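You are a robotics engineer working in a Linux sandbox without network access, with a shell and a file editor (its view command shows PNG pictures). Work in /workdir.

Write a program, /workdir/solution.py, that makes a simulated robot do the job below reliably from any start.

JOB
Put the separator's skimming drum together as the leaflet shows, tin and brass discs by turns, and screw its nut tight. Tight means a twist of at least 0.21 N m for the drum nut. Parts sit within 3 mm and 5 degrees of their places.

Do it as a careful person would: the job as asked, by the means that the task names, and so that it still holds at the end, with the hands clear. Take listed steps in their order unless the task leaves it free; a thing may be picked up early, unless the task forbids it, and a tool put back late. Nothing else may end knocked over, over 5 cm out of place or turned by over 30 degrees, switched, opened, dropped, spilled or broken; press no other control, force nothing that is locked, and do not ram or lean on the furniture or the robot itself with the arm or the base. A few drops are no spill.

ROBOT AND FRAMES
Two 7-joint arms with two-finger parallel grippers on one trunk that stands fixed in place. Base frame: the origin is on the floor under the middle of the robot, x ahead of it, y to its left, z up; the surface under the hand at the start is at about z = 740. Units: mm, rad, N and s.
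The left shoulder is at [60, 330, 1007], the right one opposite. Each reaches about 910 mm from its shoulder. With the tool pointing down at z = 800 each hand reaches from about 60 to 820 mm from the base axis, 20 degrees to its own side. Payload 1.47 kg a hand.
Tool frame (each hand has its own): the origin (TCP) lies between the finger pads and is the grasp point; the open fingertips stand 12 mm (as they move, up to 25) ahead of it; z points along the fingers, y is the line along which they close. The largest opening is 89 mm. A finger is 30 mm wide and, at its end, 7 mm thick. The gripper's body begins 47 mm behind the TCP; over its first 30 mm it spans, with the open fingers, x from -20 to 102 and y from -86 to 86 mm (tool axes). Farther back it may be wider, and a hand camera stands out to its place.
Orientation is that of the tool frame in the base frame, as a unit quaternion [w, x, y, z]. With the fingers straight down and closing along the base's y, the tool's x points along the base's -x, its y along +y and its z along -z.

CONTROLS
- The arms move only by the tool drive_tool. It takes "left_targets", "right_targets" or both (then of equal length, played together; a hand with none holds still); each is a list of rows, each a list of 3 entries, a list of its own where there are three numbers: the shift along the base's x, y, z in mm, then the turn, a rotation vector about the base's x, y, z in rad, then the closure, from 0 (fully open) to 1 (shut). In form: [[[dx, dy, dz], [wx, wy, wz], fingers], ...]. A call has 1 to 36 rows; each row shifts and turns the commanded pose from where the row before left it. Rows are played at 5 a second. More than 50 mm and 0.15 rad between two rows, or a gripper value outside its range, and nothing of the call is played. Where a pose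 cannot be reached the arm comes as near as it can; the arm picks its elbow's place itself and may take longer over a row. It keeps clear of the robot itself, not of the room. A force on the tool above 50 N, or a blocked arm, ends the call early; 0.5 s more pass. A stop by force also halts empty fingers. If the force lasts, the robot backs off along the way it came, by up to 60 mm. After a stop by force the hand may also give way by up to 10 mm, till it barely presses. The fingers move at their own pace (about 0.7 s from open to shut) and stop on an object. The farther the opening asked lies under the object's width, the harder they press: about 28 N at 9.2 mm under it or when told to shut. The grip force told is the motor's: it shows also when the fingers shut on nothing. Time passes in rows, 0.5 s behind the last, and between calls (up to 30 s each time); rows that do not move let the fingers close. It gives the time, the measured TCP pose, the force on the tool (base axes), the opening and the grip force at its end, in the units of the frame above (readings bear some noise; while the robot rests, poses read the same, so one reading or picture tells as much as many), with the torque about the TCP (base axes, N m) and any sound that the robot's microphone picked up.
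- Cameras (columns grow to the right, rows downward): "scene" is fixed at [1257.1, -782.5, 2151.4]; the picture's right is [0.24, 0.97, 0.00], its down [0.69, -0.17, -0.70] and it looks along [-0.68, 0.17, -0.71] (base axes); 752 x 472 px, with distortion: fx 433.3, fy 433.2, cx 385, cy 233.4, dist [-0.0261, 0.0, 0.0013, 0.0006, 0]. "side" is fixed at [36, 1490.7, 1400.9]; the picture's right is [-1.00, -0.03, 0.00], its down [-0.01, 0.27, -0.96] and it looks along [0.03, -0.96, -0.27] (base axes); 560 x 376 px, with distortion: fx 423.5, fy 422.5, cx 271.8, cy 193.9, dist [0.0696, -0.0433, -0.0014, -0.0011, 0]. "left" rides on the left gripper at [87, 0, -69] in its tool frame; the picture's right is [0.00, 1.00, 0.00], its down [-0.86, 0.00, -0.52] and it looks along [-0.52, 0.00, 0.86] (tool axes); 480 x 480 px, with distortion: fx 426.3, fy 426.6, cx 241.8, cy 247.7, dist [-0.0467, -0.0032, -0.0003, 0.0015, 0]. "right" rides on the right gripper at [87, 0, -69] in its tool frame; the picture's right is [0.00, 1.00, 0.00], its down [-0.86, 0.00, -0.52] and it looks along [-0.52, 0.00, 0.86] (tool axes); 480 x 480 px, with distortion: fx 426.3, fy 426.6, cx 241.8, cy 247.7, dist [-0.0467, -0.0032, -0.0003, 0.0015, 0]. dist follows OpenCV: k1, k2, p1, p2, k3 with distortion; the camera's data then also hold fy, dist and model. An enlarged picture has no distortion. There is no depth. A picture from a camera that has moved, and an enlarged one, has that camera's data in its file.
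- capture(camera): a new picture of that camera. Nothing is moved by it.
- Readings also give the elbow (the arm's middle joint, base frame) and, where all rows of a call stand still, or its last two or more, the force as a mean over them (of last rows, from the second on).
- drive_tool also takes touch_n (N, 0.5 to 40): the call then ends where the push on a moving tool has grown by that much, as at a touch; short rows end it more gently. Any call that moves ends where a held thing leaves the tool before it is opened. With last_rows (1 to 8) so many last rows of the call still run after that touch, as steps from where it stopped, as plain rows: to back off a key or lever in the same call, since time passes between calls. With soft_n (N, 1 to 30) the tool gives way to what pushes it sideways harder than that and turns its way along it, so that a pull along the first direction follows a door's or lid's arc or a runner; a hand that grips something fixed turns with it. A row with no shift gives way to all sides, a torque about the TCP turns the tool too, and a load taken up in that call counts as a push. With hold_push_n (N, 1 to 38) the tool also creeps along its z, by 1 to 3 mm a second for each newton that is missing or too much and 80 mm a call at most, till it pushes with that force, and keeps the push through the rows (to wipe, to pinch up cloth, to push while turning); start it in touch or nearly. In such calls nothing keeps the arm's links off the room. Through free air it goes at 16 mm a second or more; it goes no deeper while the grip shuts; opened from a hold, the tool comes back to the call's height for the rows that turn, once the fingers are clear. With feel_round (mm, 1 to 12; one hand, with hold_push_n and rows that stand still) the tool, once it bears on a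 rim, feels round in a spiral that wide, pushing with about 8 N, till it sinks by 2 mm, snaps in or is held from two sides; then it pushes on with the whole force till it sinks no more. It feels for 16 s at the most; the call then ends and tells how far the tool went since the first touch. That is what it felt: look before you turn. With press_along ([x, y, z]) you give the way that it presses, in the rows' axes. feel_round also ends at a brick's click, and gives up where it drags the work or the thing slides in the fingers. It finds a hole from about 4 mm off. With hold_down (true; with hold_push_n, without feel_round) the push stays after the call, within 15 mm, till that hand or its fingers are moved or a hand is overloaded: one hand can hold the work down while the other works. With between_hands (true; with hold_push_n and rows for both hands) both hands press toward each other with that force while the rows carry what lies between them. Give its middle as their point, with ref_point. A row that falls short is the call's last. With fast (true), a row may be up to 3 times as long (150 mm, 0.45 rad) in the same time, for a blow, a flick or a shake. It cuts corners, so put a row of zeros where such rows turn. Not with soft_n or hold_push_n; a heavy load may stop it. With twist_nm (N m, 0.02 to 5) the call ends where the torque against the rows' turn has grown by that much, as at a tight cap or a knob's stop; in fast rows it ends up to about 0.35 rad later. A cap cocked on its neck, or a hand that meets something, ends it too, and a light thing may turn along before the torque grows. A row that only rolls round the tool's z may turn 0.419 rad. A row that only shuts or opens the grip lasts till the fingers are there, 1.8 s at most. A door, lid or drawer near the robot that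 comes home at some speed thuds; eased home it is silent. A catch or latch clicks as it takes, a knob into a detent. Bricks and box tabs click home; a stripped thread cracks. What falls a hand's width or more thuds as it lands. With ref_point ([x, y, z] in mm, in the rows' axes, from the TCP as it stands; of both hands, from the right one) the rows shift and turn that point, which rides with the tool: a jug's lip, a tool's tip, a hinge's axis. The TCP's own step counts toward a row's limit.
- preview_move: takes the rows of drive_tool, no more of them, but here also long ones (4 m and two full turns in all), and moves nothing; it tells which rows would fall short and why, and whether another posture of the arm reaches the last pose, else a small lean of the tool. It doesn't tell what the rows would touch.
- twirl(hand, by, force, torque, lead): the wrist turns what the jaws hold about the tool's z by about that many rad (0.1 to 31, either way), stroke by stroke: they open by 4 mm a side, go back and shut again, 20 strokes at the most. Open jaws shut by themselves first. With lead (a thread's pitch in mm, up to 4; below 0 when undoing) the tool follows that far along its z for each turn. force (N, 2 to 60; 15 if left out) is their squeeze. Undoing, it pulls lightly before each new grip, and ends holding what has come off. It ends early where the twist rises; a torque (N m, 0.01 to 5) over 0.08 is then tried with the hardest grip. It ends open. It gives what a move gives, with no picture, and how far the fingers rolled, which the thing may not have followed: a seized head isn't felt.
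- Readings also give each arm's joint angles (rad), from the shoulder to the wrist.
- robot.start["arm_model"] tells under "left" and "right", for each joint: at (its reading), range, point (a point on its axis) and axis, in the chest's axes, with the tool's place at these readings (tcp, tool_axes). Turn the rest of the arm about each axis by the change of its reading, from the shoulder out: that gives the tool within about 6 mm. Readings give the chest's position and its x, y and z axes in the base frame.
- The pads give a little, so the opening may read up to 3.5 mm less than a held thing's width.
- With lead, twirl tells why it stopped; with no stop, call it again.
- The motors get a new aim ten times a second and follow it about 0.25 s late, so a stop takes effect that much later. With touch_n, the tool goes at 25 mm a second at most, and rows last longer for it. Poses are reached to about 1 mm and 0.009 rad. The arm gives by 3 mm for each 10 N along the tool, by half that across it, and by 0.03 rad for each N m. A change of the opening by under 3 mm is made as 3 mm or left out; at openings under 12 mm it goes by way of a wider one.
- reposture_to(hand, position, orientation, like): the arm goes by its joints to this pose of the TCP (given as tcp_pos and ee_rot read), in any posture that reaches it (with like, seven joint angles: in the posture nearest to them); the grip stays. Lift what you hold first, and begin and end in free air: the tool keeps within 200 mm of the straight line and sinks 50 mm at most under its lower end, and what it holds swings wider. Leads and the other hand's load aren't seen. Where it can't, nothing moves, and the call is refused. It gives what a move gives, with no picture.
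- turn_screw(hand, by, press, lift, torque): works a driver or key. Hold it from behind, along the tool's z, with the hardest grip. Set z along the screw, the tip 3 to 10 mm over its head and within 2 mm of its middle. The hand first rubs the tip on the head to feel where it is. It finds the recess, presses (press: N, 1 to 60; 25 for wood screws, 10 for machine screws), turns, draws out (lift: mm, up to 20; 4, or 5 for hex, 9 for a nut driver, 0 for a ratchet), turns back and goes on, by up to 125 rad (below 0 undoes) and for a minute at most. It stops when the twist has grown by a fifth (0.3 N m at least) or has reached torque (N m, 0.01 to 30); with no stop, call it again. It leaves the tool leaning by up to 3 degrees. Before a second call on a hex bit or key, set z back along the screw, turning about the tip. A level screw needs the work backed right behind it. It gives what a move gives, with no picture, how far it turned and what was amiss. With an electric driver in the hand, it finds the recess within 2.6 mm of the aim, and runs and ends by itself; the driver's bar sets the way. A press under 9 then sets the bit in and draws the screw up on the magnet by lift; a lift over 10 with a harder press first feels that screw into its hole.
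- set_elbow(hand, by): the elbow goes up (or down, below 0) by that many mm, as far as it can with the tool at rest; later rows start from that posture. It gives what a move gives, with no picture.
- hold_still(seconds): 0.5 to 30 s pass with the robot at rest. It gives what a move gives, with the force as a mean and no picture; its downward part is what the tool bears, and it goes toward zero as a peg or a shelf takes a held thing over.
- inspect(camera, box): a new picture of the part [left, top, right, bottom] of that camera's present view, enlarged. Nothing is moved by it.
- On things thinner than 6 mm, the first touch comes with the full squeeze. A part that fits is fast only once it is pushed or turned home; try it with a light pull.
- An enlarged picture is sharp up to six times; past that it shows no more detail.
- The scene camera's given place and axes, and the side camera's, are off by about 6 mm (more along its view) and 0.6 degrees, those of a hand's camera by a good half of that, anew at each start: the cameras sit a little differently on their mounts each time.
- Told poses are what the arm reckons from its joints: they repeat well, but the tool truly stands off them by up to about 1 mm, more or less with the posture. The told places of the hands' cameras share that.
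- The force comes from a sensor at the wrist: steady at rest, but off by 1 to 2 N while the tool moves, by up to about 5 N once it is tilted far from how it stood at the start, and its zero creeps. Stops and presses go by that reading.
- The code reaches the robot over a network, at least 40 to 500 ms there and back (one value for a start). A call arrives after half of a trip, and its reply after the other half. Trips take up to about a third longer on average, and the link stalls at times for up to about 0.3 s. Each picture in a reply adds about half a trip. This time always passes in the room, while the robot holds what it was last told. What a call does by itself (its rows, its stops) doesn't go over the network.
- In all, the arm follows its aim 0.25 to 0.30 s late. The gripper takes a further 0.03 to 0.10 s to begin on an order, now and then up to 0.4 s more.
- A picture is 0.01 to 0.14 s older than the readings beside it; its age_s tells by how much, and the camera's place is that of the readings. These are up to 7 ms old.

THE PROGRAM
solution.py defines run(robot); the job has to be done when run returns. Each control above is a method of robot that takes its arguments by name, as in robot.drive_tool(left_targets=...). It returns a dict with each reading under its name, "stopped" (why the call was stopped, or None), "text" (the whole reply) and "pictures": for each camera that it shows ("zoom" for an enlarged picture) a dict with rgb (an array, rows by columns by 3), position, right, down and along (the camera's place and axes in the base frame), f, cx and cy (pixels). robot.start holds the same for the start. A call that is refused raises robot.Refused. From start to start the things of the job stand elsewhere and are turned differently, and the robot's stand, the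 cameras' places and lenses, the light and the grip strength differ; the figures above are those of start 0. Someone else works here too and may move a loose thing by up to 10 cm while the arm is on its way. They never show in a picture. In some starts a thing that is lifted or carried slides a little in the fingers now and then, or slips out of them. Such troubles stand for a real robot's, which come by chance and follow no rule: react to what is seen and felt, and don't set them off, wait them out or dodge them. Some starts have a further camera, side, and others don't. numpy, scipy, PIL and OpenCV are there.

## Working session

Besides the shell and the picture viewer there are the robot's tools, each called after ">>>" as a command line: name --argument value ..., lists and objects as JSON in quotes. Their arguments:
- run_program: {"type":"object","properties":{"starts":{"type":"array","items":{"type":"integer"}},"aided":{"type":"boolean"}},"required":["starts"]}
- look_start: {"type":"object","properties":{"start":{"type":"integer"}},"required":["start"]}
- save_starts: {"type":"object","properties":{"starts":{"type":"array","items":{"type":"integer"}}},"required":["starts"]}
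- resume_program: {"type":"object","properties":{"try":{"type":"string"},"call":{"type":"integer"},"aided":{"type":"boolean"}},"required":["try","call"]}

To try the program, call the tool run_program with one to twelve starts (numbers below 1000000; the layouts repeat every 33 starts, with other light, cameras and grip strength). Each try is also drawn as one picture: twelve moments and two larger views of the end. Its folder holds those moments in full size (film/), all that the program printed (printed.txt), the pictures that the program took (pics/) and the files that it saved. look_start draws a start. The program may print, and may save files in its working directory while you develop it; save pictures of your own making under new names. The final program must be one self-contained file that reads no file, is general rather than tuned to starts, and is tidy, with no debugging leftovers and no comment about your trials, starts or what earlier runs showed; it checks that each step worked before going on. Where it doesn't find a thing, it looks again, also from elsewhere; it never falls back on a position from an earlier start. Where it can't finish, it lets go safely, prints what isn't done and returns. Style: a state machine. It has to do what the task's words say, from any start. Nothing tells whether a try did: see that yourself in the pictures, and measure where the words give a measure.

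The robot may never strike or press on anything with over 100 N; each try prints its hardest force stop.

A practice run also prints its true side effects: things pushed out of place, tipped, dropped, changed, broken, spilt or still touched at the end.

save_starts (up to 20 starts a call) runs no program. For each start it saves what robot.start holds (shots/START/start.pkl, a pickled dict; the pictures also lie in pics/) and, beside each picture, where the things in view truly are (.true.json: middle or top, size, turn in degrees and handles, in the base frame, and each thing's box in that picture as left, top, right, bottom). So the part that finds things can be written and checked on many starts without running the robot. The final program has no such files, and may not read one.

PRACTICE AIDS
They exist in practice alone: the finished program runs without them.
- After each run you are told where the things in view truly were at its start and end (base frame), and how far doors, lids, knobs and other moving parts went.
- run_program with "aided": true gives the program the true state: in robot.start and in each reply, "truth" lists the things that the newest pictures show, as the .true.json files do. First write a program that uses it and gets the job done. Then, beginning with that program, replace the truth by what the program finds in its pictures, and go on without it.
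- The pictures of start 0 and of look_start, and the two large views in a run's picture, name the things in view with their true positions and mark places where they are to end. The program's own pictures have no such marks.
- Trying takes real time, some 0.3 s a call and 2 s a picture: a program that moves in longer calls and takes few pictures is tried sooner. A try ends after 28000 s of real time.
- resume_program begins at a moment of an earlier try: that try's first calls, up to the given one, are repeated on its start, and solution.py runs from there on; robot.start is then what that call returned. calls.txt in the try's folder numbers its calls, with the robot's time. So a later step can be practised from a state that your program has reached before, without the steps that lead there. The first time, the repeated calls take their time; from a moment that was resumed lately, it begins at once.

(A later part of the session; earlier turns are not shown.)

```bash
cd /workdir && cat src/20_vision.py; cat devhook.py; cat mk.sh
```

```text
# Green over red, and blue over green.
TINTS = {"red": (0.53, 0.72), "yellow": (0.74, 0.45), "grey": (0.97, 0.95), "blue": (1.34, 1.12)}


class Shape:
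    """A solid of revolution about z, given by its section: (radius, height) corners, anticlockwise."""

    def __init__(self, *corners):
        self.a = np.array(corners, float)
        self.b = np.roll(self.a, -1, axis=0)
        self.normal = unit(self.b - self.a) @ [[0, -1], [1, 0]]
        self.radius, self.half = self.a[:, 0].max(), self.a[:, 1].max()
        self.hole = self.a[:, 0].min()
        self.mouth = self.a[self.a[:, 0] < self.hole + 0.5, 1].min()
        section = np.concatenate([np.linspace(a, b, 1 + int(math.dist(a, b) / 5), endpoint=False) for a, b in zip(self.a, self.b)])
        self.surface = self.sweep(section, 6 + section[:, 0])
        pieces = np.roll(section, -1, axis=0) - section
        self.skin = self.sweep(section + pieces / 2, np.linalg.norm(pieces, axis=1) * (section + pieces / 2)[:, 0] / 2)

    @staticmethod
    def sweep(section, counts):
        return np.array([(r * math.cos(t), r * math.sin(t), z) for (r, z), n in zip(section, counts)
                         for t in np.linspace(0, 2 * math.pi, int(n), endpoint=False)])

    def hides(self, points, eye):
        """Which of the points the solid hides from the eye (all in its own frame)."""
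        d = unit(eye - points)[:, None]
        o = points[:, None]
        nr, nz = self.normal.T
        c, e = (self.normal * self.a).sum(1) - nz * o[..., 2], nz * d[..., 2]
        qa = nr ** 2 * (d[..., :2] ** 2).sum(-1) - e ** 2 + 1e-12
        qb = nr ** 2 * (o * d)[..., :2].sum(-1) + c * e
        square = qb ** 2 - qa * (nr ** 2 * (o[..., :2] ** 2).sum(-1) - c ** 2)
        hidden = np.zeros(len(points), bool)
        for sign in (-1, 1):
            t = (-qb + sign * np.sqrt(np.maximum(square, 0))) / qa
            hit = o + t[..., None] * d
            section = np.stack([np.hypot(hit[..., 0], hit[..., 1]), hit[..., 2]], -1) - self.a
            share = (section * (self.b - self.a)).sum(-1) / ((self.b - self.a) ** 2).sum(-1)
            on_face = (np.abs((section * self.normal).sum(-1)) < 0.01) & (share >= 0) & (share <= 1)
            hidden |= (on_face & (t > 0.7)).any(1)
        return hidden

    def outline(self, eye, spacing):
        """Points and directions along the creases and limbs that the eye sees."""
        points, directions = [], []
        bearing, distance = math.atan2(eye[1], eye[0]), math.hypot(eye[0], eye[1])
        for (r, z), end, before, after in zip(self.a, self.b, np.roll(self.normal, 1, axis=0), self.normal):
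            if r > 0:
                angle = bearing + np.linspace(0, 2 * math.pi, max(16, int(6.3 * r / spacing)), endpoint=False)
                sight = np.stack([distance * np.cos(angle - bearing) - r, np.full(len(angle), eye[2] - z)], 1)
                faces = sight @ before > 0, sight @ after > 0
                convex = before[0] * after[1] > before[1] * after[0]
                angle = angle[(faces[0] ^ faces[1]) & convex | faces[0] & faces[1] & (before @ after < 0.85)]
                points.append(np.stack([r * np.cos(angle), r * np.sin(angle), z + 0 * angle], 1))
                directions.append(np.stack([-np.sin(angle), np.cos(angle), 0 * angle], 1))
            n = int(math.dist((r, z), end) / spacing)
            if after[0] > 0.1 and n and abs(r - after[1] / after[0] * (eye[2] - z)) < distance:
                spread = math.acos((r - after[1] / after[0] * (eye[2] - z)) / distance)
                for angle in (bearing - spread, bearing + spread):
                    lift = np.array([[math.cos(angle), math.sin(angle), 0], UP])
                    points.append(((r, z) + np.outer((np.arange(n) + 0.5) / n, end - (r, z))) @ lift)
                    directions.append(np.tile(unit(end - (r, z)) @ lift, (n, 1)))
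        points, directions = np.concatenate(points), np.concatenate(directions)
        seen = ~self.hides(points, eye)
        return points[seen], directions[seen]


@dataclass(eq=False)
class Body:
    """A kind of thing at a pose, with how well the pictures bore that pose out (0 to 1)."""

    kind: "Kind"
    p: np.ndarray
    R: np.ndarray = field(default_factory=lambda: np.eye(3))
    quality: float = 0.0

    @property
    def shape(self):
        return self.kind.shape

    @property
    def axis(self):
        return self.R[:, 2]

    @property
    def tilt(self):
        return math.acos(np.clip(self.axis[2], -1, 1))

    @property
    def heading(self):
        return math.atan2(self.R[1, 0], self.R[0, 0])

    @property
    def surface(self):
        return self.world(self.shape.surface)

    def carried(self, p, R):
        """The body, given in a frame, with that frame at a pose."""
        return replace(self, p=p + R @ self.p, R=R @ self.R)

    def relative(self, p, R):
        """The body in the frame that is at a pose."""
        return replace(self, p=(self.p - p) @ R, R=R.T @ self.R)

    def moved_from(self, other):
        """A measure, in mm, of how far the body lies shifted and tilted from the other."""
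        return np.linalg.norm(self.p - other.p) + 20 * np.linalg.norm(self.axis - other.axis)

    def local(self, points):
        return (points - self.p) @ self.R

    def world(self, points):
        return points @ self.R.T + self.p


class View:
    """A hand camera's picture, undistorted, with the pose and opening of the hand that took it."""

    def __init__(self, picture, p, R, opening, mount):
        self.p, self.R, self.fingers = p, R, hand_boxes(opening)[:6]
        self.set_mount(mount)
        self.K = np.array([[picture["f"], 0, picture["cx"]], [0, picture.get("fy", picture["f"]), picture["cy"]], [0, 0, 1]])
        rgb = picture["rgb"].astype(np.float32)
        self.size = rgb.shape[1::-1]
        maps = cv2.initUndistortRectifyMap(self.K, np.array(picture.get("dist", [0.0] * 5), float), None, self.K, self.size, cv2.CV_32FC1)
        self.rgb = cv2.GaussianBlur(cv2.remap(rgb, *maps, cv2.INTER_CUBIC, borderMode=cv2.BORDER_REPLICATE), (0, 0), 0.7)
        self.tint = np.diff(np.log(np.maximum(self.rgb, 0) + 4), axis=2)
        redness = 220 * np.clip((self.rgb[..., 0] - self.rgb[..., 1]) / (self.rgb[..., :2].sum(2) + 30), 0.15, 0.45)
        self.gradients, self.red_gradients = ([cv2.Sobel(image, cv2.CV_32F, 1 - k, k, scale=1 / 8) for k in (0, 1)]
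                                              for image in (self.rgb, np.dstack([redness] * 3)))
        self.grain = float(np.median(np.linalg.norm(self.gradients[0], axis=2)))

    def set_mount(self, mount):
        self.eye, self.axes = self.p + self.R @ mount[0], self.R @ mount[1]

    def project(self, points):
        q = (points - self.eye) @ self.axes @ self.K.T
        return q[..., :2] / np.maximum(q[..., 2:], 1e-3)

    def point_at(self, pixel, height):
        ray = self.axes @ np.linalg.solve(self.K, [pixel[0], pixel[1], 1.0])
        return self.eye + ray * (height - self.eye[2]) / ray[2]

    def at(self, image, pixels):
        flat = np.asarray(pixels, np.float32).reshape(len(pixels), -1, 2)
        return cv2.remap(image, flat, None, cv2.INTER_LINEAR).reshape(pixels.shape[:-1] + image.shape[2:])

    def sees(self, points, others):
        """Which points are in the picture and hidden neither by the fingers nor by the other bodies."""
        pixels = self.project(points)
        seen = ((pixels > 4) & (pixels < np.subtract(self.size, 5))).all(1)
        eye = (self.eye - self.p) @ self.R
        crossings = (self.fingers - eye) / ((points - self.eye) @ self.R + 1e-9)[:, None, None]
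        entry, leave = crossings.min(2).max(2), crossings.max(2).min(2)
        seen &= ~((entry < leave) & (entry < 0.98) & (leave > 0)).any(1)
        for other in others:
            off = np.linalg.norm(np.cross(other.p - self.eye, unit(points - self.eye)), axis=1)
            near = seen & (off < other.shape.radius + other.shape.half)
            if near.any():
                seen[near] = ~other.shape.hides(other.local(points[near]), other.local(self.eye))
        return seen

    def edges(self, body, others):
        """The body's outline as far as it is in sight: world points, pixels and normals in the picture."""
        spacing = 4 * np.linalg.norm(body.p - self.eye) / self.K[0, 0]
        points, directions = body.shape.outline(body.local(self.eye), spacing)
        points, directions = body.world(points), directions @ body.R.T
        seen = self.sees(points, others)
        points, directions = points[seen], directions[seen]
        pixels = self.project(points)
        return points, pixels, unit(self.project(points + 0.1 * directions) - pixels) @ [[0, -1], [1, 0]]

    def contrast(self, pixels, normals, offsets, red):
        """Edges that run across the normals, at offsets along them: their strength (0 to 1) and steepness."""
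        line = pixels[:, None] + offsets[:, None] * normals[:, None]
        gx, gy = (self.at(g, line) for g in (self.red_gradients if red else self.gradients))
        nx, ny = normals[:, None, None, 0], normals[:, None, None, 1]
        across, along = np.linalg.norm(gx * nx + gy * ny, axis=2), np.linalg.norm(gy * nx - gx * ny, axis=2)
        strength = np.maximum(across - along - self.grain, 0)
        return strength / (strength + 4 + 2 * self.grain), across

    def colour(self, body, others=()):
        """The name of the colour that most of the body's visible surface has."""
        points = body.shape.skin[~body.shape.hides(body.shape.skin, body.local(self.eye))]
        points = body.world(points)
        points = points[self.sees(points, others)]
        if len(points) < 10:
            return None
        tint = np.median(self.at(self.tint, self.project(points)), axis=0)
        return min(TINTS, key=lambda name: np.linalg.norm(tint - np.log(TINTS[name])))

    def circles(self, radius, height):
        """Places where a picture from above suggests a level circle of this radius at about this height."""
        gx, gy = self.gradients
        bearing = np.stack([(gx * gx - gy * gy).sum(2), 2 * (gx * gy).sum(2)])
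        steep = np.hypot(*bearing) ** 0.5
        bearing /= (steep + 1e-3) * (steep + 4 + 2 * self.grain)
        r = self.K[0, 0] * radius / (self.eye[2] - height)
        y, x = np.mgrid[-int(r) - 5:int(r) + 6, -int(r) - 5:int(r) + 6]
        ring = np.exp(-((np.hypot(x, y) - r) / (1 + 0.04 * r)) ** 2)
        ring = ring / ring.sum() * np.exp(2j * np.arctan2(y, x))
        votes = sum(cv2.filter2D(f, -1, k, borderType=cv2.BORDER_CONSTANT) for f, k in zip(bearing, (ring.real, ring.imag)))
        return self.peaks(votes, r, 0.08, height)[:14]

    def patches(self, kind, height):
        """Places where a picture from above has a patch of a kind's size and colour."""
        r = self.K[0, 0] * kind.shape.radius / (self.eye[2] - height)
        likeness = np.maximum(0.4 - np.linalg.norm(self.tint - np.log(TINTS[kind.colour]), axis=2), 0)
        votes = cv2.GaussianBlur(likeness, (0, 0), 0.7 * r) - cv2.GaussianBlur(likeness, (0, 0), 1.2 * r)
        return self.peaks(votes, r, 0.004, height)

    def peaks(self, votes, spacing, least, height):
        found = np.argwhere((votes == cv2.dilate(votes, np.ones((int(spacing), int(spacing))))) & (votes > least))
        return [self.point_at(peak[::-1], height) for peak in sorted(found, key=lambda peak: -votes[tuple(peak)])]


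def fit(body, views, doubt, others=()):
    """Fit a body's pose to the edges in the views. doubt: mm across and along the first view, rad of tilt."""
    sight = turn(swing(UP, unit(body.p - views[0].eye))).T
    doubt = np.array(doubt, float)[[0, 0, 1, 2, 2]] + 1e-6
    start, random = body, np.random.default_rng(0)
    for wide in (True, False, False):
        slopes, strengths, steeps, sectors = [], [], [], []
        offsets = np.arange(-40, 40.1, 1.0) if wide else np.arange(-4, 4.1, 0.5)
        tilts = body.R.T[:2]
        for view in views:
            points, pixels, normals = view.edges(body, others)
            if len(points):
                moves = [*sight, *(np.cross(w, points - body.p) for w in tilts)]
                slopes.append(np.stack([((view.project(points + m / 100) - pixels) * normals).sum(1) for m in moves], 1) * 100 * doubt)
                strength, steep = view.contrast(pixels, normals, offsets, body.kind.colour == "red")
                strengths.append(strength)
                steeps.append(steep)
                sectors.append(np.rint(np.arctan2(*normals.T) * 4 / math.pi).astype(int) % 4)
        if sum(map(len, slopes)) < 25:
            return replace(body, quality=0.0)
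        slopes, strengths, steeps, sectors = map(np.concatenate, (slopes, strengths, steeps, sectors))
        rows = np.arange(len(slopes))
        if wide:
            steps, quality = np.zeros((20, 5)), 0.0
            for width, blur in ((1.0, 2.5), (0.45, 1.7), (0.2, 1.1), (0.08, 0.6)):
                table = cv2.GaussianBlur(strengths, (0, 1), blur)
                trials = np.concatenate([steps, np.repeat(steps, 60, 0) + width * random.standard_normal((1200, 5))])
                index = np.clip(np.rint(trials @ slopes.T + 40).astype(int), 0, 80)
                steps = trials[np.argsort(0.002 * (trials ** 2).sum(1) - table[rows, index].mean(1))[:20]]
            step = steps[0]
        else:
            peaks = (steeps[:, 1:-1] >= steeps[:, :-2]) & (steeps[:, 1:-1] > steeps[:, 2:])
            best = np.argmax(peaks * strengths[:, 1:-1] * np.exp(-(offsets[1:-1] / 2.5) ** 2), 1)
            low, mid, high = (steeps[rows, best + k] for k in range(3))
            found = offsets[best + 1] + 0.25 * np.clip((high - low) / np.maximum(2 * mid - low - high, 1e-6), -1, 1)
            weight = strengths[rows, best + 1] * peaks[rows, best]
            gone = np.r_[sight @ (body.p - start.p), tilts @ swing(start.axis, body.axis)] / doubt
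            step = np.zeros(5)
            for tolerance in (2.0, 1.0, 0.7, 0.7):
                w = weight / (1 + ((found - slopes @ step) / tolerance) ** 2) ** 2
                step = np.linalg.solve((slopes.T * w) @ slopes + np.eye(5), (slopes.T * w) @ found - gone)
            met = (weight > 0.2) & (np.abs(found - slopes @ step) < 1.0)
            quality = float(np.mean(np.bincount(sectors, met, 4) / np.maximum(np.bincount(sectors, minlength=4), 1)))
        step = step * doubt
        body = replace(body, p=body.p + step[:3] @ sight, R=turn(step[3:] @ tilts) @ body.R, quality=quality)
    return body


def fit_any_way(kind, p, views, others):
    """The best pose for a thing near a place, whichever way up it lies."""
    axes = [turn([tilt * math.cos(a), tilt * math.sin(a), 0]) for tilt in np.linspace(0, math.pi, 7)
            for a in np.linspace(0, 2 * math.pi, 1 + int(11 * math.sin(tilt)), endpoint=False)]
    fits = [Body(kind, p, R) for R in axes if R[2, 2] > -0.1 or not kind.reversible]
    for doubt, kept in (((6, 10, 0.17), 10), ((3, 5, 0.12), 3), ((1, 2, 0.04), 1)):
        fits = [fit(b, views, doubt, others) for b in fits]
        for b in fits:
            b.quality *= min(1, 1.25 * len(views[0].edges(b, others)[0]) / (1 + len(views[0].edges(b, ())[0])))
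        fits = sorted(fits, key=lambda b: -b.quality)[:kept]
    if kind.reversible and fits[0].axis[2] < 0:
        fits[0].R = fits[0].R @ DOWN
    return fits[0]


def turned_by_dots(disc, view, others=()):
    """The disc with its own x toward one of the three dots on its cone, or None if no dots show."""
    angles = np.arange(360) * math.pi / 180
    rings = [np.stack([r * np.cos(angles), r * np.sin(angles), np.full(360, 30.8 - 1.04 * r - disc.shape.half)], 1)
             for r in (14.8, 19.0, 23.2)]
    inner, middle, outer = (np.log(view.at(view.rgb, view.project(disc.world(ring))).sum(1) + 20) for ring in rings)
    seen = view.sees(disc.world(rings[1]), others) & ~disc.shape.hides(rings[1], disc.local(view.eye))
    around = np.min([inner, outer, (np.roll(middle, 12) + np.roll(middle, -12)) / 2], axis=0)
    darkness = (np.maximum(around - middle, 0) * seen).reshape(3, 120).sum(0)
    darkness = np.convolve(np.tile(darkness, 3), np.ones(9) / 9, "same")[120:240]
    if darkness.max() < 0.22:
        return None
    bearing = np.angle((darkness > 0.6 * darkness.max()) * darkness @ np.exp(3j * angles[:120])) / 3
    return replace(disc, R=disc.R @ turn(bearing * UP))


# ---------------- development hook
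import pickle, functools, traceback, random as _random
np.set_printoptions(precision=1,suppress=True,linewidth=200)
_DROPS={}
_LOG=[]; _TXT=[]; _S={'state':'','truth':[],'t':0,'n':0,'quiet':0,'k':0}
def _say(*a): _TXT.append('%4d %6.1f '%(_S['n'],_S['t'])+' '.join(str(x) for x in a))
def _true(b):
    c=[t for t in _S['truth'] or [] if t['name']==b.kind.name]
    if not c: return ''
    t=min(c,key=lambda t:np.linalg.norm(np.array(t['centre'])-b.p))
    return 'err %s (tilt %s yaw %s)'%(b.p-t['centre'],t['tilt'],t['yaw'])
class _Rec:
    def __init__(s,r): s._r=r; s.start=r.start; s.Refused=r.Refused
    def __getattr__(s,k):
        f=getattr(s._r,k)
        def g(**a):
            h=a.get('hand') or ('left' if 'left_targets' in a else 'right')
            d=(_DROPS.get(_S.get('step')) or [None])[0]
            if k=='drive_tool': _S['k']+=1
            if k=='drive_tool' and d and d[0]==_S['state'] and d[1]==_S['k']:
                del _DROPS[_S['step']][0]
                rows=a[h+'_targets']; n=max(1,int(len(rows)*d[2])); c=rows[0][2]; z=[0,0,0]
                o=f(**{h+'_targets':rows[:n]+[[r[0],r[1],max(0,c-0.3)] for r in rows[n:n+2]]+[[z,z,max(0,c-0.3)]]*3+[[z,z,c]]*3}); o['stopped']='induced drop'
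            else: o=f(**a)
            _S['n']+=1; _S['t']=o.get('time_s',_S['t']); _S['last']=o
            if 'truth' in o:
                _S['truth']=o['truth']
                y=[(round(t['centre'][2]),round(t['yaw'])) for t in sorted(o['truth'] or [],key=lambda t:t['centre'][2]) if 'disc' in t['name'] and abs(t['centre'][0]-600)<8]
                if y and y!=_S.get('yaws'): _S['yaws']=y; _say('   yaws',y)
            snd=[v for kk,v in o.items() if 'sound' in kk or 'heard' in kk]
            if k!='capture' and (o['stopped'] or snd or 'out of reach' in o['text'] or 'touch_n' in a or k=='twirl' or _S['state'] in('grip','lift','carry','insert','nudge','set_down','line_up')):
                _say('   ',k,h,o[h+'_tcp_pos'],'F',o[h+'_force'],'w',o[h+'_opening'],'gf',o[h+'_grip_force'],(o['stopped'] or '').replace('the force on the tool changed by as much as was asked','TOUCH')[:90].split('; the')[0].replace('stopped in ',''),snd or '','OOR' if 'out of reach' in o['text'] else '')
            return o
        return g
_look=Arm.look
def _look2(s):
    v=_look(s); v.n=len(_LOG)
    _LOG.append(dict(tag=_S['state'],step=_S.get('step'),side=s.side,pic=_S['last']['pictures'][s.side],p=s.p,R=s.R,opening=s.opening,mount=s.mount,truth=_S['last'].get('truth'),t=_S['t'],call=_S['n'],fits=[]))
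    return v
Arm.look=_look2
def _note(body,b,views,doubt,others,tag=''):
    for v in views: _LOG[v.n]['fits'].append((b.kind.name,body.p.copy(),body.R.copy(),b.p.copy(),b.R.copy(),b.quality,doubt,[(o.kind.name,o.p.copy(),o.R.copy()) for o in others]))
    if _S['state'] not in('survey','find_foot'): _say('  pic'+tag,views[0].n,b.kind.name,b.p,'d',b.p-body.p,'tilt %.1f q %.2f'%(math.degrees(b.tilt),b.quality),views[0].colour(b,others),_true(b))
_fit=fit
def fit(body,views,doubt,others=()):
    b=_fit(body,views,doubt,others)
    if doubt[1]<10 and not _S['quiet']: _note(body,b,views,doubt,others)
    return b
_faw=fit_any_way
def fit_any_way(kind,p,views,others):
    _S['quiet']=1; b=_faw(kind,p,views,others); _S['quiet']=0
    _note(Body(kind,p),b,views,(0,0,0),others,'*%d'%len(views)); return b
_tbd=turned_by_dots
def turned_by_dots(disc,view,others=()):
    b=_tbd(disc,view,others)
    if _S['state'] not in ('survey',): _say('  dots',view.n,None if b is None else round(math.degrees(wrap(math.atan2(b.R[1,0],b.R[0,0])+math.pi/2,2*math.pi/3))-90,1))
    return b
def run(robot):
    for side in ('left','right'):
        if side not in robot.start['pictures']: robot.start['pictures'][side]=robot.capture(camera=side)['pictures'][side]
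    job=Job(_Rec(robot)); state=job.start
    #TEST
    try:
        while state:
            _S['state']=state.__name__; _S['step']=job.step; _S['k']=0
            _say(state.__name__.upper(),job.step,'try',job.tries)
            nxt=state(); n=state.__name__
            if n=='find_foot' and job.foot:
                _say('  foot',job.foot.p,_true(job.foot),[a.mount[0] for a in job.arms])
            if n=='survey':
                _say('  loose',[(b.kind.name[:7],b.p.round().astype(int).tolist(),round(b.quality,2),round(math.degrees(b.tilt))) for b in job.loose],'dots %.1f'%math.degrees(job.dots))
            if n=='choose' and job.grasp and nxt==job.approach:
                g=job.grasp; _say('  grasp',g.arm.side,g.p,'z',(g.R[:,2]*100).round(),'x',(g.R[:,0]*100).round(),g.wall)
            if n=='give_up': print(n,job.step,_S['t'])
            state=nxt
    except Exception:
        _say(traceback.format_exc()); print(traceback.format_exc()[-600:])
    print('step',job.step)
    pickle.dump(_LOG,open('log.pkl','wb')); open('trace.txt','w').write('\n'.join(_TXT)+'\n')
#!/bin/bash
cd /workdir
if [ "$1" = final ]; then cat src/[0-9]*.py > solution.py
else cat src/[0-9]*.py devhook.py > solution.py
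  if [ -n "$1" ]; then python3 - "$1" <<'P'
import sys
s=open('solution.py').read(); t=''.join('    '+l for l in open(sys.argv[1]).readlines())
open('solution.py','w').write(s.replace('    #TEST\n',t))
P
  fi
fi; python3 -m py_compile solution.py && wc -l solution.py
```

```bash
cd /workdir && for s in 204:222:275 206:292:335 207:251:295; do IFS=: read n a b <<< "$s"; echo "=== $n"; awk -v a=$a -v b=$b '$1>=a && $1<=b' runs/049_start$n/trace.txt | cut -c1-190 | head -70; done
```

```text
=== 204
 222  417.1     drive_tool right [734.9, -178.5, 814.8] F [0.2, -0.1, -0.6] w 65.0 gf 22.7   
 223  418.9     drive_tool right [735.4, -178.6, 890.4] F [0.3, 0.0, -1.3] w 65.0 gf 23.1   
 223  418.9 CARRY 9 try 1
 224  423.8    yaws [(786, -90), (789, -91), (793, -89), (797, -89), (801, -81), (805, -89), (809, -89), (817, -106)]
 224  423.8     drive_tool right [598.9, 9.5, 897.3] F [0.4, 0.1, -0.1] w 55.1 gf 0.0 induced drop  
 224  423.8 LOST 9 try 1
 225  425.8 CHECK 9 try 0
 227  427.4   pic 58 drum foot [599.   10.5 799.5] d [0.2 0.2 0.4] tilt 0.0 q 0.60 grey err [-2.   0.5 -0.5] (tilt 0 yaw -90.0)
 227  427.4   pic 58 drum hood [597.6  13.2 806.2] d [-1.5  2.8  1.5] tilt 6.3 q 0.22 grey err [ -2.4   2.2 -14.8] (tilt 8 yaw 141.0)
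 229  431.4   pic 59 drum foot [599.4  11.  800. ] d [0.4 0.5 0.5] tilt 0.0 q 0.62 grey err [-1.6  1.  -0. ] (tilt 0 yaw -90.0)
 229  431.4   pic 58 drum hood [599.5   9.9 806.2] d [ 0.1 -1.   0.9] tilt 4.3 q 0.20 grey err [ -0.5  -1.1 -14.8] (tilt 8 yaw 141.0)
 231  437.2   pic 60 drum foot [599.7   9.6 800. ] d [ 0.2 -1.4  0. ] tilt 0.0 q 0.68 grey err [-1.3 -0.4 -0. ] (tilt 0 yaw -90.0)
 231  437.2   pic 58 drum hood [600.2   8.6 806.5] d [ 0.5 -1.   1.2] tilt 4.8 q 0.21 grey err [  0.2  -2.4 -14.5] (tilt 8 yaw 141.0)
 235  444.1   pic*2 61 drum hood [598.9  11.5 818.9] d [-0.7  2.   8.6] tilt 7.9 q 0.74 grey err [-1.1  0.5 -2.1] (tilt 8 yaw 141.0)
 235  444.1   pic*2 61 drum hood [598.9  11.5 818.9] d [ -0.7   2.  -18.6] tilt 7.9 q 0.74 grey err [-1.1  0.5 -2.1] (tilt 8 yaw 141.0)
 235  444.1   pic*2 61 drum hood [611.7   8.7 829.5] d [-12.9  -0.9  -3. ] tilt 141.2 q 0.22 grey err [11.7 -2.3  8.5] (tilt 8 yaw 141.0)
 235  444.1   pic*2 61 drum hood [588.7   9.4 815.6] d [ 14.1  -0.1 -16.8] tilt 56.1 q 0.24 grey err [-11.3  -1.6  -5.4] (tilt 8 yaw 141.0)
 235  444.1   pic*2 61 drum hood [600.9  22.7 830.3] d [  1.3 -11.8  -2.1] tilt 97.2 q 0.27 grey err [ 0.9 11.7  9.3] (tilt 8 yaw 141.0)
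 235  444.1   pic*2 61 drum hood [594.7  -0.3 810. ] d [ -5.   15.1 -22.5] tilt 78.7 q 0.27 grey err [ -5.3 -11.3 -11. ] (tilt 8 yaw 141.0)
 235  444.1 NUDGE 9 try 0
 236  478.1     drive_tool right [599.4, -44.4, 896.5] F [0.1, 0.4, -0.3] w 0.0 gf 22.6   
 237  479.9     drive_tool right [599.9, -45.6, 841.3] F [0.4, 0.1, -0.2] w 0.0 gf 23.1   
 238  482.1     drive_tool right [599.6, -44.4, 817.2] F [0.4, 0.0, -0.1] w 0.0 gf 22.7   
 239  484.5     drive_tool right [599.8, -38.1, 816.8] F [0.5, -0.1, -0.1] w 0.0 gf 22.6   
 240  485.6     drive_tool right [599.1, -45.0, 816.7] F [0.3, 0.1, 0.0] w 0.0 gf 22.8   
 241  487.4     drive_tool right [599.0, -44.5, 891.7] F [0.1, 0.0, -0.4] w 0.0 gf 23.2   
 241  487.4 CHECK 9 try 1
 243  491.2   pic 63 drum foot [599.3  10.3 799.9] d [-0.4  0.7 -0.1] tilt 0.0 q 0.60 grey err [-1.7  0.3 -0.1] (tilt 0 yaw -90.0)
 243  491.2   pic 63 drum hood [597.9  13.1 806.7] d [-1.3  2.8  1.6] tilt 6.5 q 0.22 grey err [ -2.1   2.1 -14.3] (tilt 8 yaw 141.0)
 245  495.3   pic 64 drum foot [599.4  11.3 800.2] d [0.1 1.  0.3] tilt 0.0 q 0.65 grey err [-1.6  1.3  0.2] (tilt 0 yaw -90.0)
 245  495.3   pic 63 drum hood [599.5  10.2 806.6] d [ 0.1 -1.1  1.1] tilt 4.7 q 0.20 grey err [ -0.5  -0.8 -14.4] (tilt 8 yaw 141.0)
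 247  501.1   pic 65 drum foot [599.5   9.4 799.4] d [ 0.1 -1.9 -0.8] tilt 0.0 q 0.73 grey err [-1.5 -0.6 -0.6] (tilt 0 yaw -90.0)
 247  501.1   pic 63 drum hood [600.1  10.5 805.5] d [0.6 1.1 0.8] tilt 3.9 q 0.23 grey err [  0.1  -0.5 -15.5] (tilt 8 yaw 141.0)
 251  508.0   pic*2 66 drum hood [598.9  11.5 819.4] d [-0.6  2.1  9.7] tilt 7.7 q 0.74 grey err [-1.1  0.5 -1.6] (tilt 8 yaw 141.0)
 251  508.0   pic*2 66 drum hood [598.9  11.5 819.4] d [ -0.6   2.1 -17.5] tilt 7.7 q 0.75 grey err [-1.1  0.5 -1.6] (tilt 8 yaw 141.0)
 251  508.0   pic*2 66 drum hood [607.   14.2 826.1] d [-17.5   4.8  -5.8] tilt 77.3 q 0.28 grey err [7.  3.2 5.1] (tilt 8 yaw 141.0)
 251  508.0   pic*2 66 drum hood [587.6  14.2 823.1] d [13.1  4.8 -8.8] tilt 54.8 q 0.22 grey err [-12.4   3.2   2.1] (tilt 8 yaw 141.0)
 251  508.0   pic*2 66 drum hood [600.9  22.9 829.3] d [  1.4 -11.5  -2.7] tilt 96.8 q 0.28 grey err [ 0.9 11.9  8.3] (tilt 8 yaw 141.0)
 251  508.0   pic*2 66 drum hood [599.2   3.3 803.6] d [ -0.2  18.8 -28.4] tilt 152.2 q 0.38 grey err [ -0.8  -7.7 -17.4] (tilt 8 yaw 141.0)
 251  508.0 NUDGE 9 try 1
 252  542.5     drive_tool right [602.3, -45.0, 896.0] F [0.3, 0.2, 0.0] w 0.0 gf 22.3   
 253  544.3     drive_tool right [603.7, -43.8, 841.8] F [0.5, 0.2, 0.0] w 0.0 gf 22.9   
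 254  546.5     drive_tool right [602.2, -44.7, 817.7] F [0.7, -0.1, 0.0] w 0.0 gf 21.9   
 255  549.0     drive_tool right [602.4, -38.7, 816.7] F [0.3, 0.1, -0.2] w 0.0 gf 22.9   
 256  550.1     drive_tool right [602.0, -43.8, 817.7] F [0.5, 0.3, -0.1] w 0.0 gf 22.5   
 257  551.7     drive_tool right [602.1, -44.0, 890.3] F [0.6, -0.2, -0.4] w 0.0 gf 23.0   
 257  551.7 CHECK 9 try 2
 259  555.5   pic 68 drum foot [599.   10.2 799.4] d [-0.5  0.7 -0. ] tilt 0.0 q 0.59 grey err [-2.   0.2 -0.6] (tilt 0 yaw -90.0)
 259  555.5   pic 68 drum hood [597.9  13.1 806.5] d [-1.1  3.   1.7] tilt 6.0 q 0.22 grey err [ -2.1   2.1 -14.5] (tilt 8 yaw 141.0)
 261  559.5   pic 69 drum foot [599.4  10.7 799.8] d [0.4 0.5 0.4] tilt 0.0 q 0.62 grey err [-1.6  0.7 -0.2] (tilt 0 yaw -90.0)
 261  559.5   pic 68 drum hood [599.5   9.5 805.8] d [ 0.1 -1.1  0.7] tilt 4.1 q 0.20 grey err [ -0.5  -1.5 -15.2] (tilt 8 yaw 141.0)
 263  565.4   pic 70 drum foot [599.8   9.3 799.5] d [ 0.4 -1.4 -0.3] tilt 0.0 q 0.72 grey err [-1.2 -0.7 -0.5] (tilt 0 yaw -90.0)
 263  565.4   pic 68 drum hood [599.5   8.2 806.5] d [-0.3 -1.1  1.7] tilt 5.7 q 0.26 grey err [ -0.5  -2.8 -14.5] (tilt 8 yaw 141.0)
 267  572.4   pic*2 71 drum hood [598.6  11.3 819.2] d [-1.2  2.   9.5] tilt 7.5 q 0.69 grey err [-1.4  0.3 -1.8] (tilt 8 yaw 141.0)
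 267  572.4   pic*2 71 drum hood [598.6  11.3 819.2] d [ -1.2   2.  -17.7] tilt 7.5 q 0.69 grey err [-1.4  0.3 -1.8] (tilt 8 yaw 141.0)
 267  572.4   pic*2 71 drum hood [607.2  13.8 826.9] d [-17.6   4.5  -5. ] tilt 76.7 q 0.23 grey err [7.2 2.8 5.9] (tilt 8 yaw 141.0)
 267  572.4   pic*2 71 drum hood [591.7  13.4 811.8] d [ 16.9   4.1 -20.2] tilt 141.8 q 0.24 grey err [-8.3  2.4 -9.2] (tilt 8 yaw 141.0)
 267  572.4   pic*2 71 drum hood [601.   15.2 805. ] d [  1.3 -19.  -26.9] tilt 152.8 q 0.30 grey err [  1.    4.2 -16. ] (tilt 8 yaw 141.0)
 267  572.4   pic*2 71 drum hood [599.2   3.1 803.5] d [ -0.6  18.8 -28.4] tilt 152.6 q 0.40 grey err [ -0.8  -7.9 -17.5] (tilt 8 yaw 141.0)
 267  572.4 NUDGE 9 try 2
 268  605.6     drive_tool right [585.4, -43.6, 895.8] F [0.7, 0.1, -0.2] w 0.0 gf 23.0   
 269  607.4     drive_tool right [584.7, -42.6, 841.0] F [0.5, 0.2, 0.0] w 0.0 gf 22.9   
 270  609.6     drive_tool right [585.1, -42.8, 816.1] F [0.3, 0.1, -0.1] w 0.0 gf 22.6   
 271  612.0     drive_tool right [587.0, -36.3, 817.4] F [0.3, 0.1, -0.4] w 0.0 gf 21.9   
 272  613.2     drive_tool right [585.2, -43.0, 816.3] F [0.7, 0.2, -0.1] w 0.0 gf 22.4   
 273  614.8     drive_tool right [585.4, -43.7, 891.4] F [0.3, 0.3, -0.2] w 0.0 gf 22.5   
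 273  614.8 CHECK 9 try 3
 275  618.2   pic 73 drum foot [599.2  10.2 799.5] d [-0.6  0.9 -0. ] tilt 0.0 q 0.58 grey err [-1.8  0.2 -0.5] (tilt 0 yaw -90.0)
 275  618.2   pic 73 drum hood [598.   13.3 805.7] d [-1.2  3.1  0.9] tilt 5.7 q 0.22 grey err [ -2.    2.3 -15.3] (tilt 8 yaw 141.0)
=== 206
 292  528.4     drive_tool right [656.0, 14.7, 828.8] F [0.1, 0.0, -0.7] w 63.9 gf 22.6   
 293  530.0     drive_tool right [655.5, 14.8, 906.5] F [0.4, 0.0, -0.7] w 63.9 gf 23.2   
 293  530.0 CARRY 9 try 2
 294  534.0    yaws [(786, -92), (789, -92), (793, -92), (797, -92), (801, -95), (805, -95), (809, -96), (817, -100)]
 294  534.0     drive_tool right [592.1, 64.3, 897.6] F [0.2, -0.4, 0.2] w 55.6 gf 0.0 induced drop  
 294  534.0 LOST 9 try 2
 295  535.6 CHECK 9 try 0
 297  537.5   pic 82 drum foot [600.8  59.7 801.3] d [ 0.2 -1.  -0. ] tilt 0.0 q 0.64 grey err [ 0.8 -0.3  1.3] (tilt 0 yaw -90.0)
 297  537.5   pic 82 drum hood [598.   61.2 808.7] d [-2.7  1.6  2.1] tilt 4.1 q 0.24 grey err [ -2.    0.2 -11.3] (tilt 6 yaw -6.0)
 299  541.0   pic 83 drum foot [600.6  59.1 801.9] d [-0.2 -0.6  0.7] tilt 0.0 q 0.61 grey err [ 0.6 -0.9  1.9] (tilt 0 yaw -90.0)
 299  541.0   pic 82 drum hood [598.8  61.2 810.8] d [-1.8  2.1  3.5] tilt 4.0 q 0.22 grey err [-1.2  0.2 -9.2] (tilt 6 yaw -6.0)
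 301  546.3   pic 84 drum foot [600.4  60.8 801.2] d [-0.2  1.7 -0.8] tilt 0.0 q 0.52 grey err [0.4 0.8 1.2] (tilt 0 yaw -90.0)
 301  546.3   pic 84 drum foot [600.4  60.7 801.1] d [-0.1  1.6 -0.9] tilt 0.0 q 0.51 grey err [0.4 0.7 1.1] (tilt 0 yaw -90.0)
 301  546.3   pic 82 drum hood [599.5  59.  810. ] d [-1.1 -0.1  2.7] tilt 6.8 q 0.19 grey err [ -0.5  -2.  -10. ] (tilt 6 yaw -6.0)
 306  555.7   pic*2 85 drum hood [599.9  60.3 820.2] d [-0.7  1.2  7.9] tilt 6.6 q 0.70 grey err [-0.1 -0.7  0.2] (tilt 6 yaw -6.0)
 306  555.7   pic*2 85 drum hood [599.9  60.3 820.2] d [ -0.7   1.2 -19.3] tilt 6.6 q 0.70 grey err [-0.1 -0.7  0.2] (tilt 6 yaw -6.0)
 306  555.7   pic*2 85 drum hood [611.1  59.4 820.6] d [-14.4   0.3 -13.8] tilt 53.8 q 0.19 grey err [11.1 -1.6  0.6] (tilt 6 yaw -6.0)
 306  555.7   pic*2 85 drum hood [571.   52.3 849.7] d [-4.6 -6.8 15.3] tilt 121.4 q 0.25 grey err [-29.   -8.7  29.7] (tilt 6 yaw -6.0)
 306  555.7   pic*2 85 drum hood [600.5  65.7 807.9] d [ -0.  -18.4 -26.5] tilt 150.8 q 0.29 grey err [  0.5   4.7 -12.1] (tilt 6 yaw -6.0)
 306  555.7   pic*2 85 drum hood [601.1  50.  818.6] d [  0.5  15.9 -15.9] tilt 24.8 q 0.29 grey err [  1.1 -11.   -1.4] (tilt 6 yaw -6.0)
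 306  555.7 NUDGE 9 try 0
 307  586.6     drive_tool left [654.9, 48.7, 898.6] F [0.1, 0.5, -0.5] w 0.0 gf 19.3   
 308  588.9     drive_tool left [653.4, 46.5, 841.9] F [0.1, 0.2, -0.2] w 0.0 gf 19.2   
 309  590.9     drive_tool left [653.6, 47.2, 817.0] F [0.4, -0.1, 0.1] w 0.0 gf 19.5   
 310  593.1     drive_tool left [647.2, 48.7, 816.9] F [0.4, 0.1, -0.1] w 0.0 gf 19.6   
 311  594.0     drive_tool left [654.1, 47.3, 817.5] F [0.3, 0.2, 0.3] w 0.0 gf 19.3   
 312  595.6     drive_tool left [653.6, 47.6, 893.1] F [0.0, 0.3, -0.6] w 0.0 gf 19.5   
 312  595.6 CHECK 9 try 1
 314  597.2   pic 87 drum foot [600.1  59.7 800.5] d [-0.5  0.6 -1.4] tilt 0.0 q 0.63 grey err [ 0.1 -0.3  0.5] (tilt 0 yaw -90.0)
 314  597.2   pic 87 drum hood [597.2  60.5 809.3] d [-2.9  0.8  3.5] tilt 3.5 q 0.27 grey err [ -2.8   0.5 -10.7] (tilt 7 yaw -4.0)
 316  600.7   pic 88 drum foot [599.7  59.7 800.6] d [-0.4 -0.   0.1] tilt 0.0 q 0.65 grey err [-0.3 -0.3  0.6] (tilt 0 yaw -90.0)
 316  600.7   pic 87 drum hood [598.1  61.  810.1] d [-1.6  1.4  4.2] tilt 5.4 q 0.20 grey err [-1.9  1.  -9.9] (tilt 7 yaw -4.0)
 318  606.0   pic 89 drum foot [599.9  59.4 800.6] d [ 0.2 -0.3 -0. ] tilt 0.0 q 0.60 grey err [-0.1 -0.6  0.6] (tilt 0 yaw -90.0)
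 318  606.0   pic 87 drum hood [600.5  58.8 808. ] d [ 0.5 -0.6  2.1] tilt 5.4 q 0.20 grey err [  0.5  -1.2 -12. ] (tilt 7 yaw -4.0)
 322  611.9   pic*2 90 drum hood [599.9  60.2 820. ] d [-0.1  0.9  9.1] tilt 6.8 q 0.70 grey err [-0.1  0.2  0. ] (tilt 7 yaw -4.0)
 322  611.9   pic*2 90 drum hood [599.9  60.2 820. ] d [ -0.1   0.9 -18.1] tilt 6.8 q 0.71 grey err [-0.1  0.2 -0. ] (tilt 7 yaw -4.0)
 322  611.9   pic*2 90 drum hood [619.9  63.5 827.9] d [-5.   4.2 -5.2] tilt 106.4 q 0.22 grey err [19.9  3.5  7.9] (tilt 7 yaw -4.0)
 322  611.9   pic*2 90 drum hood [570.7  54.4 853.1] d [-4.2 -5.  20. ] tilt 117.6 q 0.26 grey err [-29.3  -5.6  33.1] (tilt 7 yaw -4.0)
 322  611.9   pic*2 90 drum hood [596.7  67.9 814.3] d [ -3.2 -16.5 -18.8] tilt 104.3 q 0.27 grey err [-3.3  7.9 -5.7] (tilt 7 yaw -4.0)
 322  611.9   pic*2 90 drum hood [600.1  51.4 802.7] d [  0.2  17.  -30.4] tilt 152.6 q 0.33 grey err [  0.1  -8.6 -17.3] (tilt 7 yaw -4.0)
 322  611.9 NUDGE 9 try 1
 323  642.8     drive_tool left [653.3, 43.3, 896.9] F [0.0, 0.0, -0.1] w 0.0 gf 19.3   
 324  645.2     drive_tool left [652.7, 44.2, 841.5] F [0.1, 0.3, -0.2] w 0.0 gf 19.8   
 325  647.1     drive_tool left [653.3, 43.5, 817.7] F [0.4, -0.4, -0.2] w 0.0 gf 19.1   
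 326  649.5     drive_tool left [645.3, 45.4, 816.9] F [0.2, 0.2, -0.3] w 0.0 gf 19.8   
 327  650.5     drive_tool left [653.1, 44.2, 817.5] F [0.0, 0.0, -0.2] w 0.0 gf 19.1   
 328  651.9     drive_tool left [652.5, 44.1, 891.3] F [0.2, -0.2, -0.6] w 0.0 gf 19.3   
 328  651.9 CHECK 9 try 2
 330  653.6   pic 92 drum foot [600.   59.7 800.5] d [ 0.1  0.3 -0.1] tilt 0.0 q 0.63 grey err [ 0.  -0.3  0.5] (tilt 0 yaw -90.0)
 330  653.6   pic 92 drum hood [597.1  60.6 809.3] d [-2.9  0.9  3.5] tilt 3.8 q 0.25 grey err [ -2.9  -0.4 -10.7] (tilt 7 yaw -5.0)
 332  657.1   pic 93 drum foot [600.2  59.7 800.7] d [ 0.1 -0.   0.2] tilt 0.0 q 0.66 grey err [ 0.2 -0.3  0.7] (tilt 0 yaw -90.0)
 332  657.1   pic 92 drum hood [601.7  59.2 807.2] d [ 1.6 -0.4  1.2] tilt 2.4 q 0.19 grey err [  1.7  -1.8 -12.8] (tilt 7 yaw -5.0)
 334  662.4   pic 94 drum foot [600.2  59.6 800.4] d [ 0.  -0.1 -0.3] tilt 0.0 q 0.61 grey err [ 0.2 -0.4  0.4] (tilt 0 yaw -90.0)
 334  662.4   pic 92 drum hood [601.7  59.  808.3] d [ 1.5 -0.6  2.6] tilt 3.0 q 0.20 grey err [  1.7  -2.  -11.7] (tilt 7 yaw -5.0)
=== 207
 251  421.2    yaws [(786, -91), (789, -92), (793, -90), (797, -90), (801, -90), (805, -91), (809, -92), (817, 28)]
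 251  421.2     drive_tool left [651.6, 60.3, 822.6] F [0.1, 0.3, -0.6] w 64.8 gf 22.7   
 252  422.7     drive_tool left [651.5, 60.6, 900.4] F [-0.5, 0.4, -0.6] w 64.8 gf 22.6   
 252  422.7 CARRY 9 try 2
 253  426.4    yaws [(786, -90), (790, -93), (793, -91), (797, -91), (801, -91), (805, -91), (809, -92), (817, 28)]
 253  426.4     drive_tool left [595.8, 114.1, 898.4] F [-0.5, 0.4, 0.0] w 55.2 gf 0.1 induced drop  
 253  426.4 LOST 9 try 2
 254  427.8 CHECK 9 try 0
 256  430.1   pic 68 drum foot [600.2 110.6 801.3] d [0.1 0.1 0.3] tilt 0.0 q 0.71 grey err [0.2 0.6 1.3] (tilt 0 yaw -90.0)
 256  430.1   pic 68 drum hood [604.3 110.4 805.5] d [ 4.1 -0.2 -1.1] tilt 7.2 q 0.22 grey err [  5.3   0.4 -14.5] (tilt 6 yaw 16.0)
 258  433.3   pic 69 drum foot [600.1 110.4 801.3] d [-0.1 -0.2  0. ] tilt 0.0 q 0.77 grey err [0.1 0.4 1.3] (tilt 0 yaw -90.0)
 258  433.3   pic 68 drum hood [601.6 110.3 805.8] d [ 1.4 -0.2 -0.8] tilt 1.8 q 0.16 grey err [  2.6   0.3 -14.2] (tilt 6 yaw 16.0)
 260  438.3   pic 70 drum foot [600.3 111.  801.2] d [ 0.2  0.5 -0. ] tilt 0.0 q 0.74 grey err [0.3 1.  1.2] (tilt 0 yaw -90.0)
 260  438.3   pic 68 drum hood [601.7 110.3 805.5] d [ 1.4 -0.6 -1.1] tilt 3.7 q 0.18 grey err [  2.7   0.3 -14.5] (tilt 6 yaw 16.0)
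 264  443.5   pic*2 71 drum hood [599.3 110.6 821.6] d [-0.9 -0.4 10.1] tilt 6.5 q 0.81 grey err [0.3 0.6 1.6] (tilt 6 yaw 16.0)
 264  443.5   pic*2 71 drum hood [599.3 110.6 821.6] d [ -0.9  -0.4 -17.1] tilt 6.5 q 0.81 grey err [0.3 0.6 1.6] (tilt 6 yaw 16.0)
 264  443.5   pic*2 71 drum hood [619.2  98.6 823.8] d [ -6.1 -12.3 -10. ] tilt 82.0 q 0.30 grey err [ 20.2 -11.4   3.8] (tilt 6 yaw 16.0)
 264  443.5   pic*2 71 drum hood [591.  121.9 821.1] d [ 15.7  11.  -12.6] tilt 25.0 q 0.26 grey err [-8.  11.9  1.1] (tilt 6 yaw 16.0)
 264  443.5   pic*2 71 drum hood [595.5 127.1 823.5] d [ -4.8  -8.8 -10.3] tilt 34.8 q 0.30 grey err [-3.5 17.1  3.5] (tilt 6 yaw 16.0)
 264  443.5   pic*2 71 drum hood [600.5 105.8 820.8] d [  0.3  19.8 -13. ] tilt 13.9 q 0.40 grey err [ 1.5 -4.2  0.8] (tilt 6 yaw 16.0)
 264  443.5 NUDGE 9 try 0
 265  475.4     drive_tool left [652.3, 92.0, 897.3] F [-0.5, 0.2, 0.2] w 0.0 gf 20.7   
 266  476.8     drive_tool left [651.1, 92.2, 843.4] F [-0.7, 0.4, 0.0] w 0.0 gf 20.8   
 267  478.7     drive_tool left [652.4, 92.4, 817.8] F [-0.8, 0.7, 0.3] w 0.0 gf 21.5   
 268  480.9    yaws [(786, -90), (789, -93), (793, -91), (797, -91), (801, -91), (805, -91), (809, -92), (817, 28)]
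 268  480.9     drive_tool left [645.3, 95.3, 818.9] F [-0.4, 0.3, -0.2] w 0.0 gf 21.2   
 269  481.8     drive_tool left [651.6, 92.2, 819.0] F [-0.3, 0.6, 0.0] w 0.0 gf 20.9   
 270  483.1     drive_tool left [651.1, 92.3, 892.8] F [-0.5, 0.1, 0.1] w 0.0 gf 20.8   
 270  483.1 CHECK 9 try 1
 272  484.7   pic 73 drum foot [600.3 110.  801.1] d [ 0.  -0.9 -0.2] tilt 0.0 q 0.71 grey err [0.3 0.  1.1] (tilt 0 yaw -90.0)
 272  484.7   pic 73 drum hood [602.1 109.8 805.8] d [ 1.8 -0.2 -0.6] tilt 2.4 q 0.19 grey err [  3.1  -0.2 -14.2] (tilt 7 yaw 17.0)
 274  487.9   pic 74 drum foot [600.  110.1 801.3] d [-0.2  0.1  0.2] tilt 0.0 q 0.77 grey err [0.  0.1 1.3] (tilt 0 yaw -90.0)
 274  487.9   pic 73 drum hood [601.6 109.9 805.6] d [ 1.5 -0.2 -1.1] tilt 4.0 q 0.20 grey err [  2.6  -0.1 -14.4] (tilt 7 yaw 17.0)
 276  492.9   pic 75 drum foot [600.2 110.9 801.2] d [ 0.2  0.8 -0.1] tilt 0.0 q 0.76 grey err [0.2 0.9 1.2] (tilt 0 yaw -90.0)
 276  492.9   pic 73 drum hood [601.4 109.7 806.3] d [ 1.2 -1.2 -0.2] tilt 4.2 q 0.18 grey err [  2.4  -0.3 -13.7] (tilt 7 yaw 17.0)
 280  498.2   pic*2 76 drum hood [599.1 110.6 821.9] d [-1.1 -0.3 10.3] tilt 6.5 q 0.80 grey err [0.1 0.6 1.9] (tilt 7 yaw 17.0)
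 280  498.2   pic*2 76 drum hood [599.1 110.6 821.9] d [ -1.1  -0.3 -16.9] tilt 6.5 q 0.80 grey err [0.1 0.6 1.9] (tilt 7 yaw 17.0)
 280  498.2   pic*2 76 drum hood [612.2 106.3 831. ] d [-13.   -4.6  -2.8] tilt 144.9 q 0.24 grey err [13.2 -3.7 11. ] (tilt 7 yaw 17.0)
 280  498.2   pic*2 76 drum hood [590.9 123.  819.1] d [ 15.7  12.1 -14.7] tilt 25.2 q 0.29 grey err [-8.1 13.  -0.9] (tilt 7 yaw 17.0)
 280  498.2   pic*2 76 drum hood [595.6 127.  824. ] d [-4.6 -8.9 -9.7] tilt 34.8 q 0.30 grey err [-3.4 17.   4. ] (tilt 7 yaw 17.0)
 280  498.2   pic*2 76 drum hood [599.8 100.9 821.3] d [ -0.4  15.  -12.5] tilt 22.2 q 0.37 grey err [ 0.8 -9.1  1.3] (tilt 7 yaw 17.0)
 280  498.2 NUDGE 9 try 1
 281  530.0     drive_tool left [653.1, 94.6, 896.6] F [-0.2, 0.1, 0.2] w 0.0 gf 21.2   
 282  531.5     drive_tool left [652.0, 94.3, 844.3] F [-0.2, 0.5, 0.4] w 0.0 gf 21.1   
 283  533.4     drive_tool left [651.8, 94.6, 818.4] F [-0.2, -0.1, -0.1] w 0.0 gf 21.2   
 284  535.4     drive_tool left [646.2, 96.0, 819.1] F [-0.5, 0.4, 0.3] w 0.0 gf 21.1   
 285  536.3     drive_tool left [651.6, 95.1, 818.9] F [-0.2, 0.0, 0.2] w 0.0 gf 21.2   
 286  537.5     drive_tool left [651.5, 95.3, 892.6] F [-0.2, 0.4, 0.0] w 0.0 gf 20.8   
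 286  537.5 CHECK 9 try 2
 288  539.2   pic 78 drum foot [600.3 110.4 801.2] d [ 0.  -0.6 -0. ] tilt 0.0 q 0.72 grey err [0.3 0.4 1.2] (tilt 0 yaw -90.0)
 288  539.2   pic 78 drum hood [602.  110.1 806.1] d [ 1.8 -0.2 -0.4] tilt 2.5 q 0.19 grey err [  3.    0.1 -13.9] (tilt 7 yaw 17.0)
 290  542.4   pic 79 drum foot [600.1 110.2 801.2] d [-0.2 -0.2 -0. ] tilt 0.0 q 0.76 grey err [0.1 0.2 1.2] (tilt 0 yaw -90.0)
 290  542.4   pic 78 drum hood [601.5 110.1 805.8] d [ 1.4 -0.1 -0.7] tilt 4.0 q 0.18 grey err [  2.5   0.1 -14.2] (tilt 7 yaw 17.0)
 292  547.4   pic 80 drum foot [600.3 110.6 801.1] d [ 0.2  0.4 -0.1] tilt 0.0 q 0.75 grey err [0.3 0.6 1.1] (tilt 0 yaw -90.0)
 292  547.4   pic 78 drum hood [601.5 110.2 805.5] d [ 1.2 -0.4 -0.9] tilt 4.1 q 0.18 grey err [  2.5   0.2 -14.5] (tilt 7 yaw 17.0)
```

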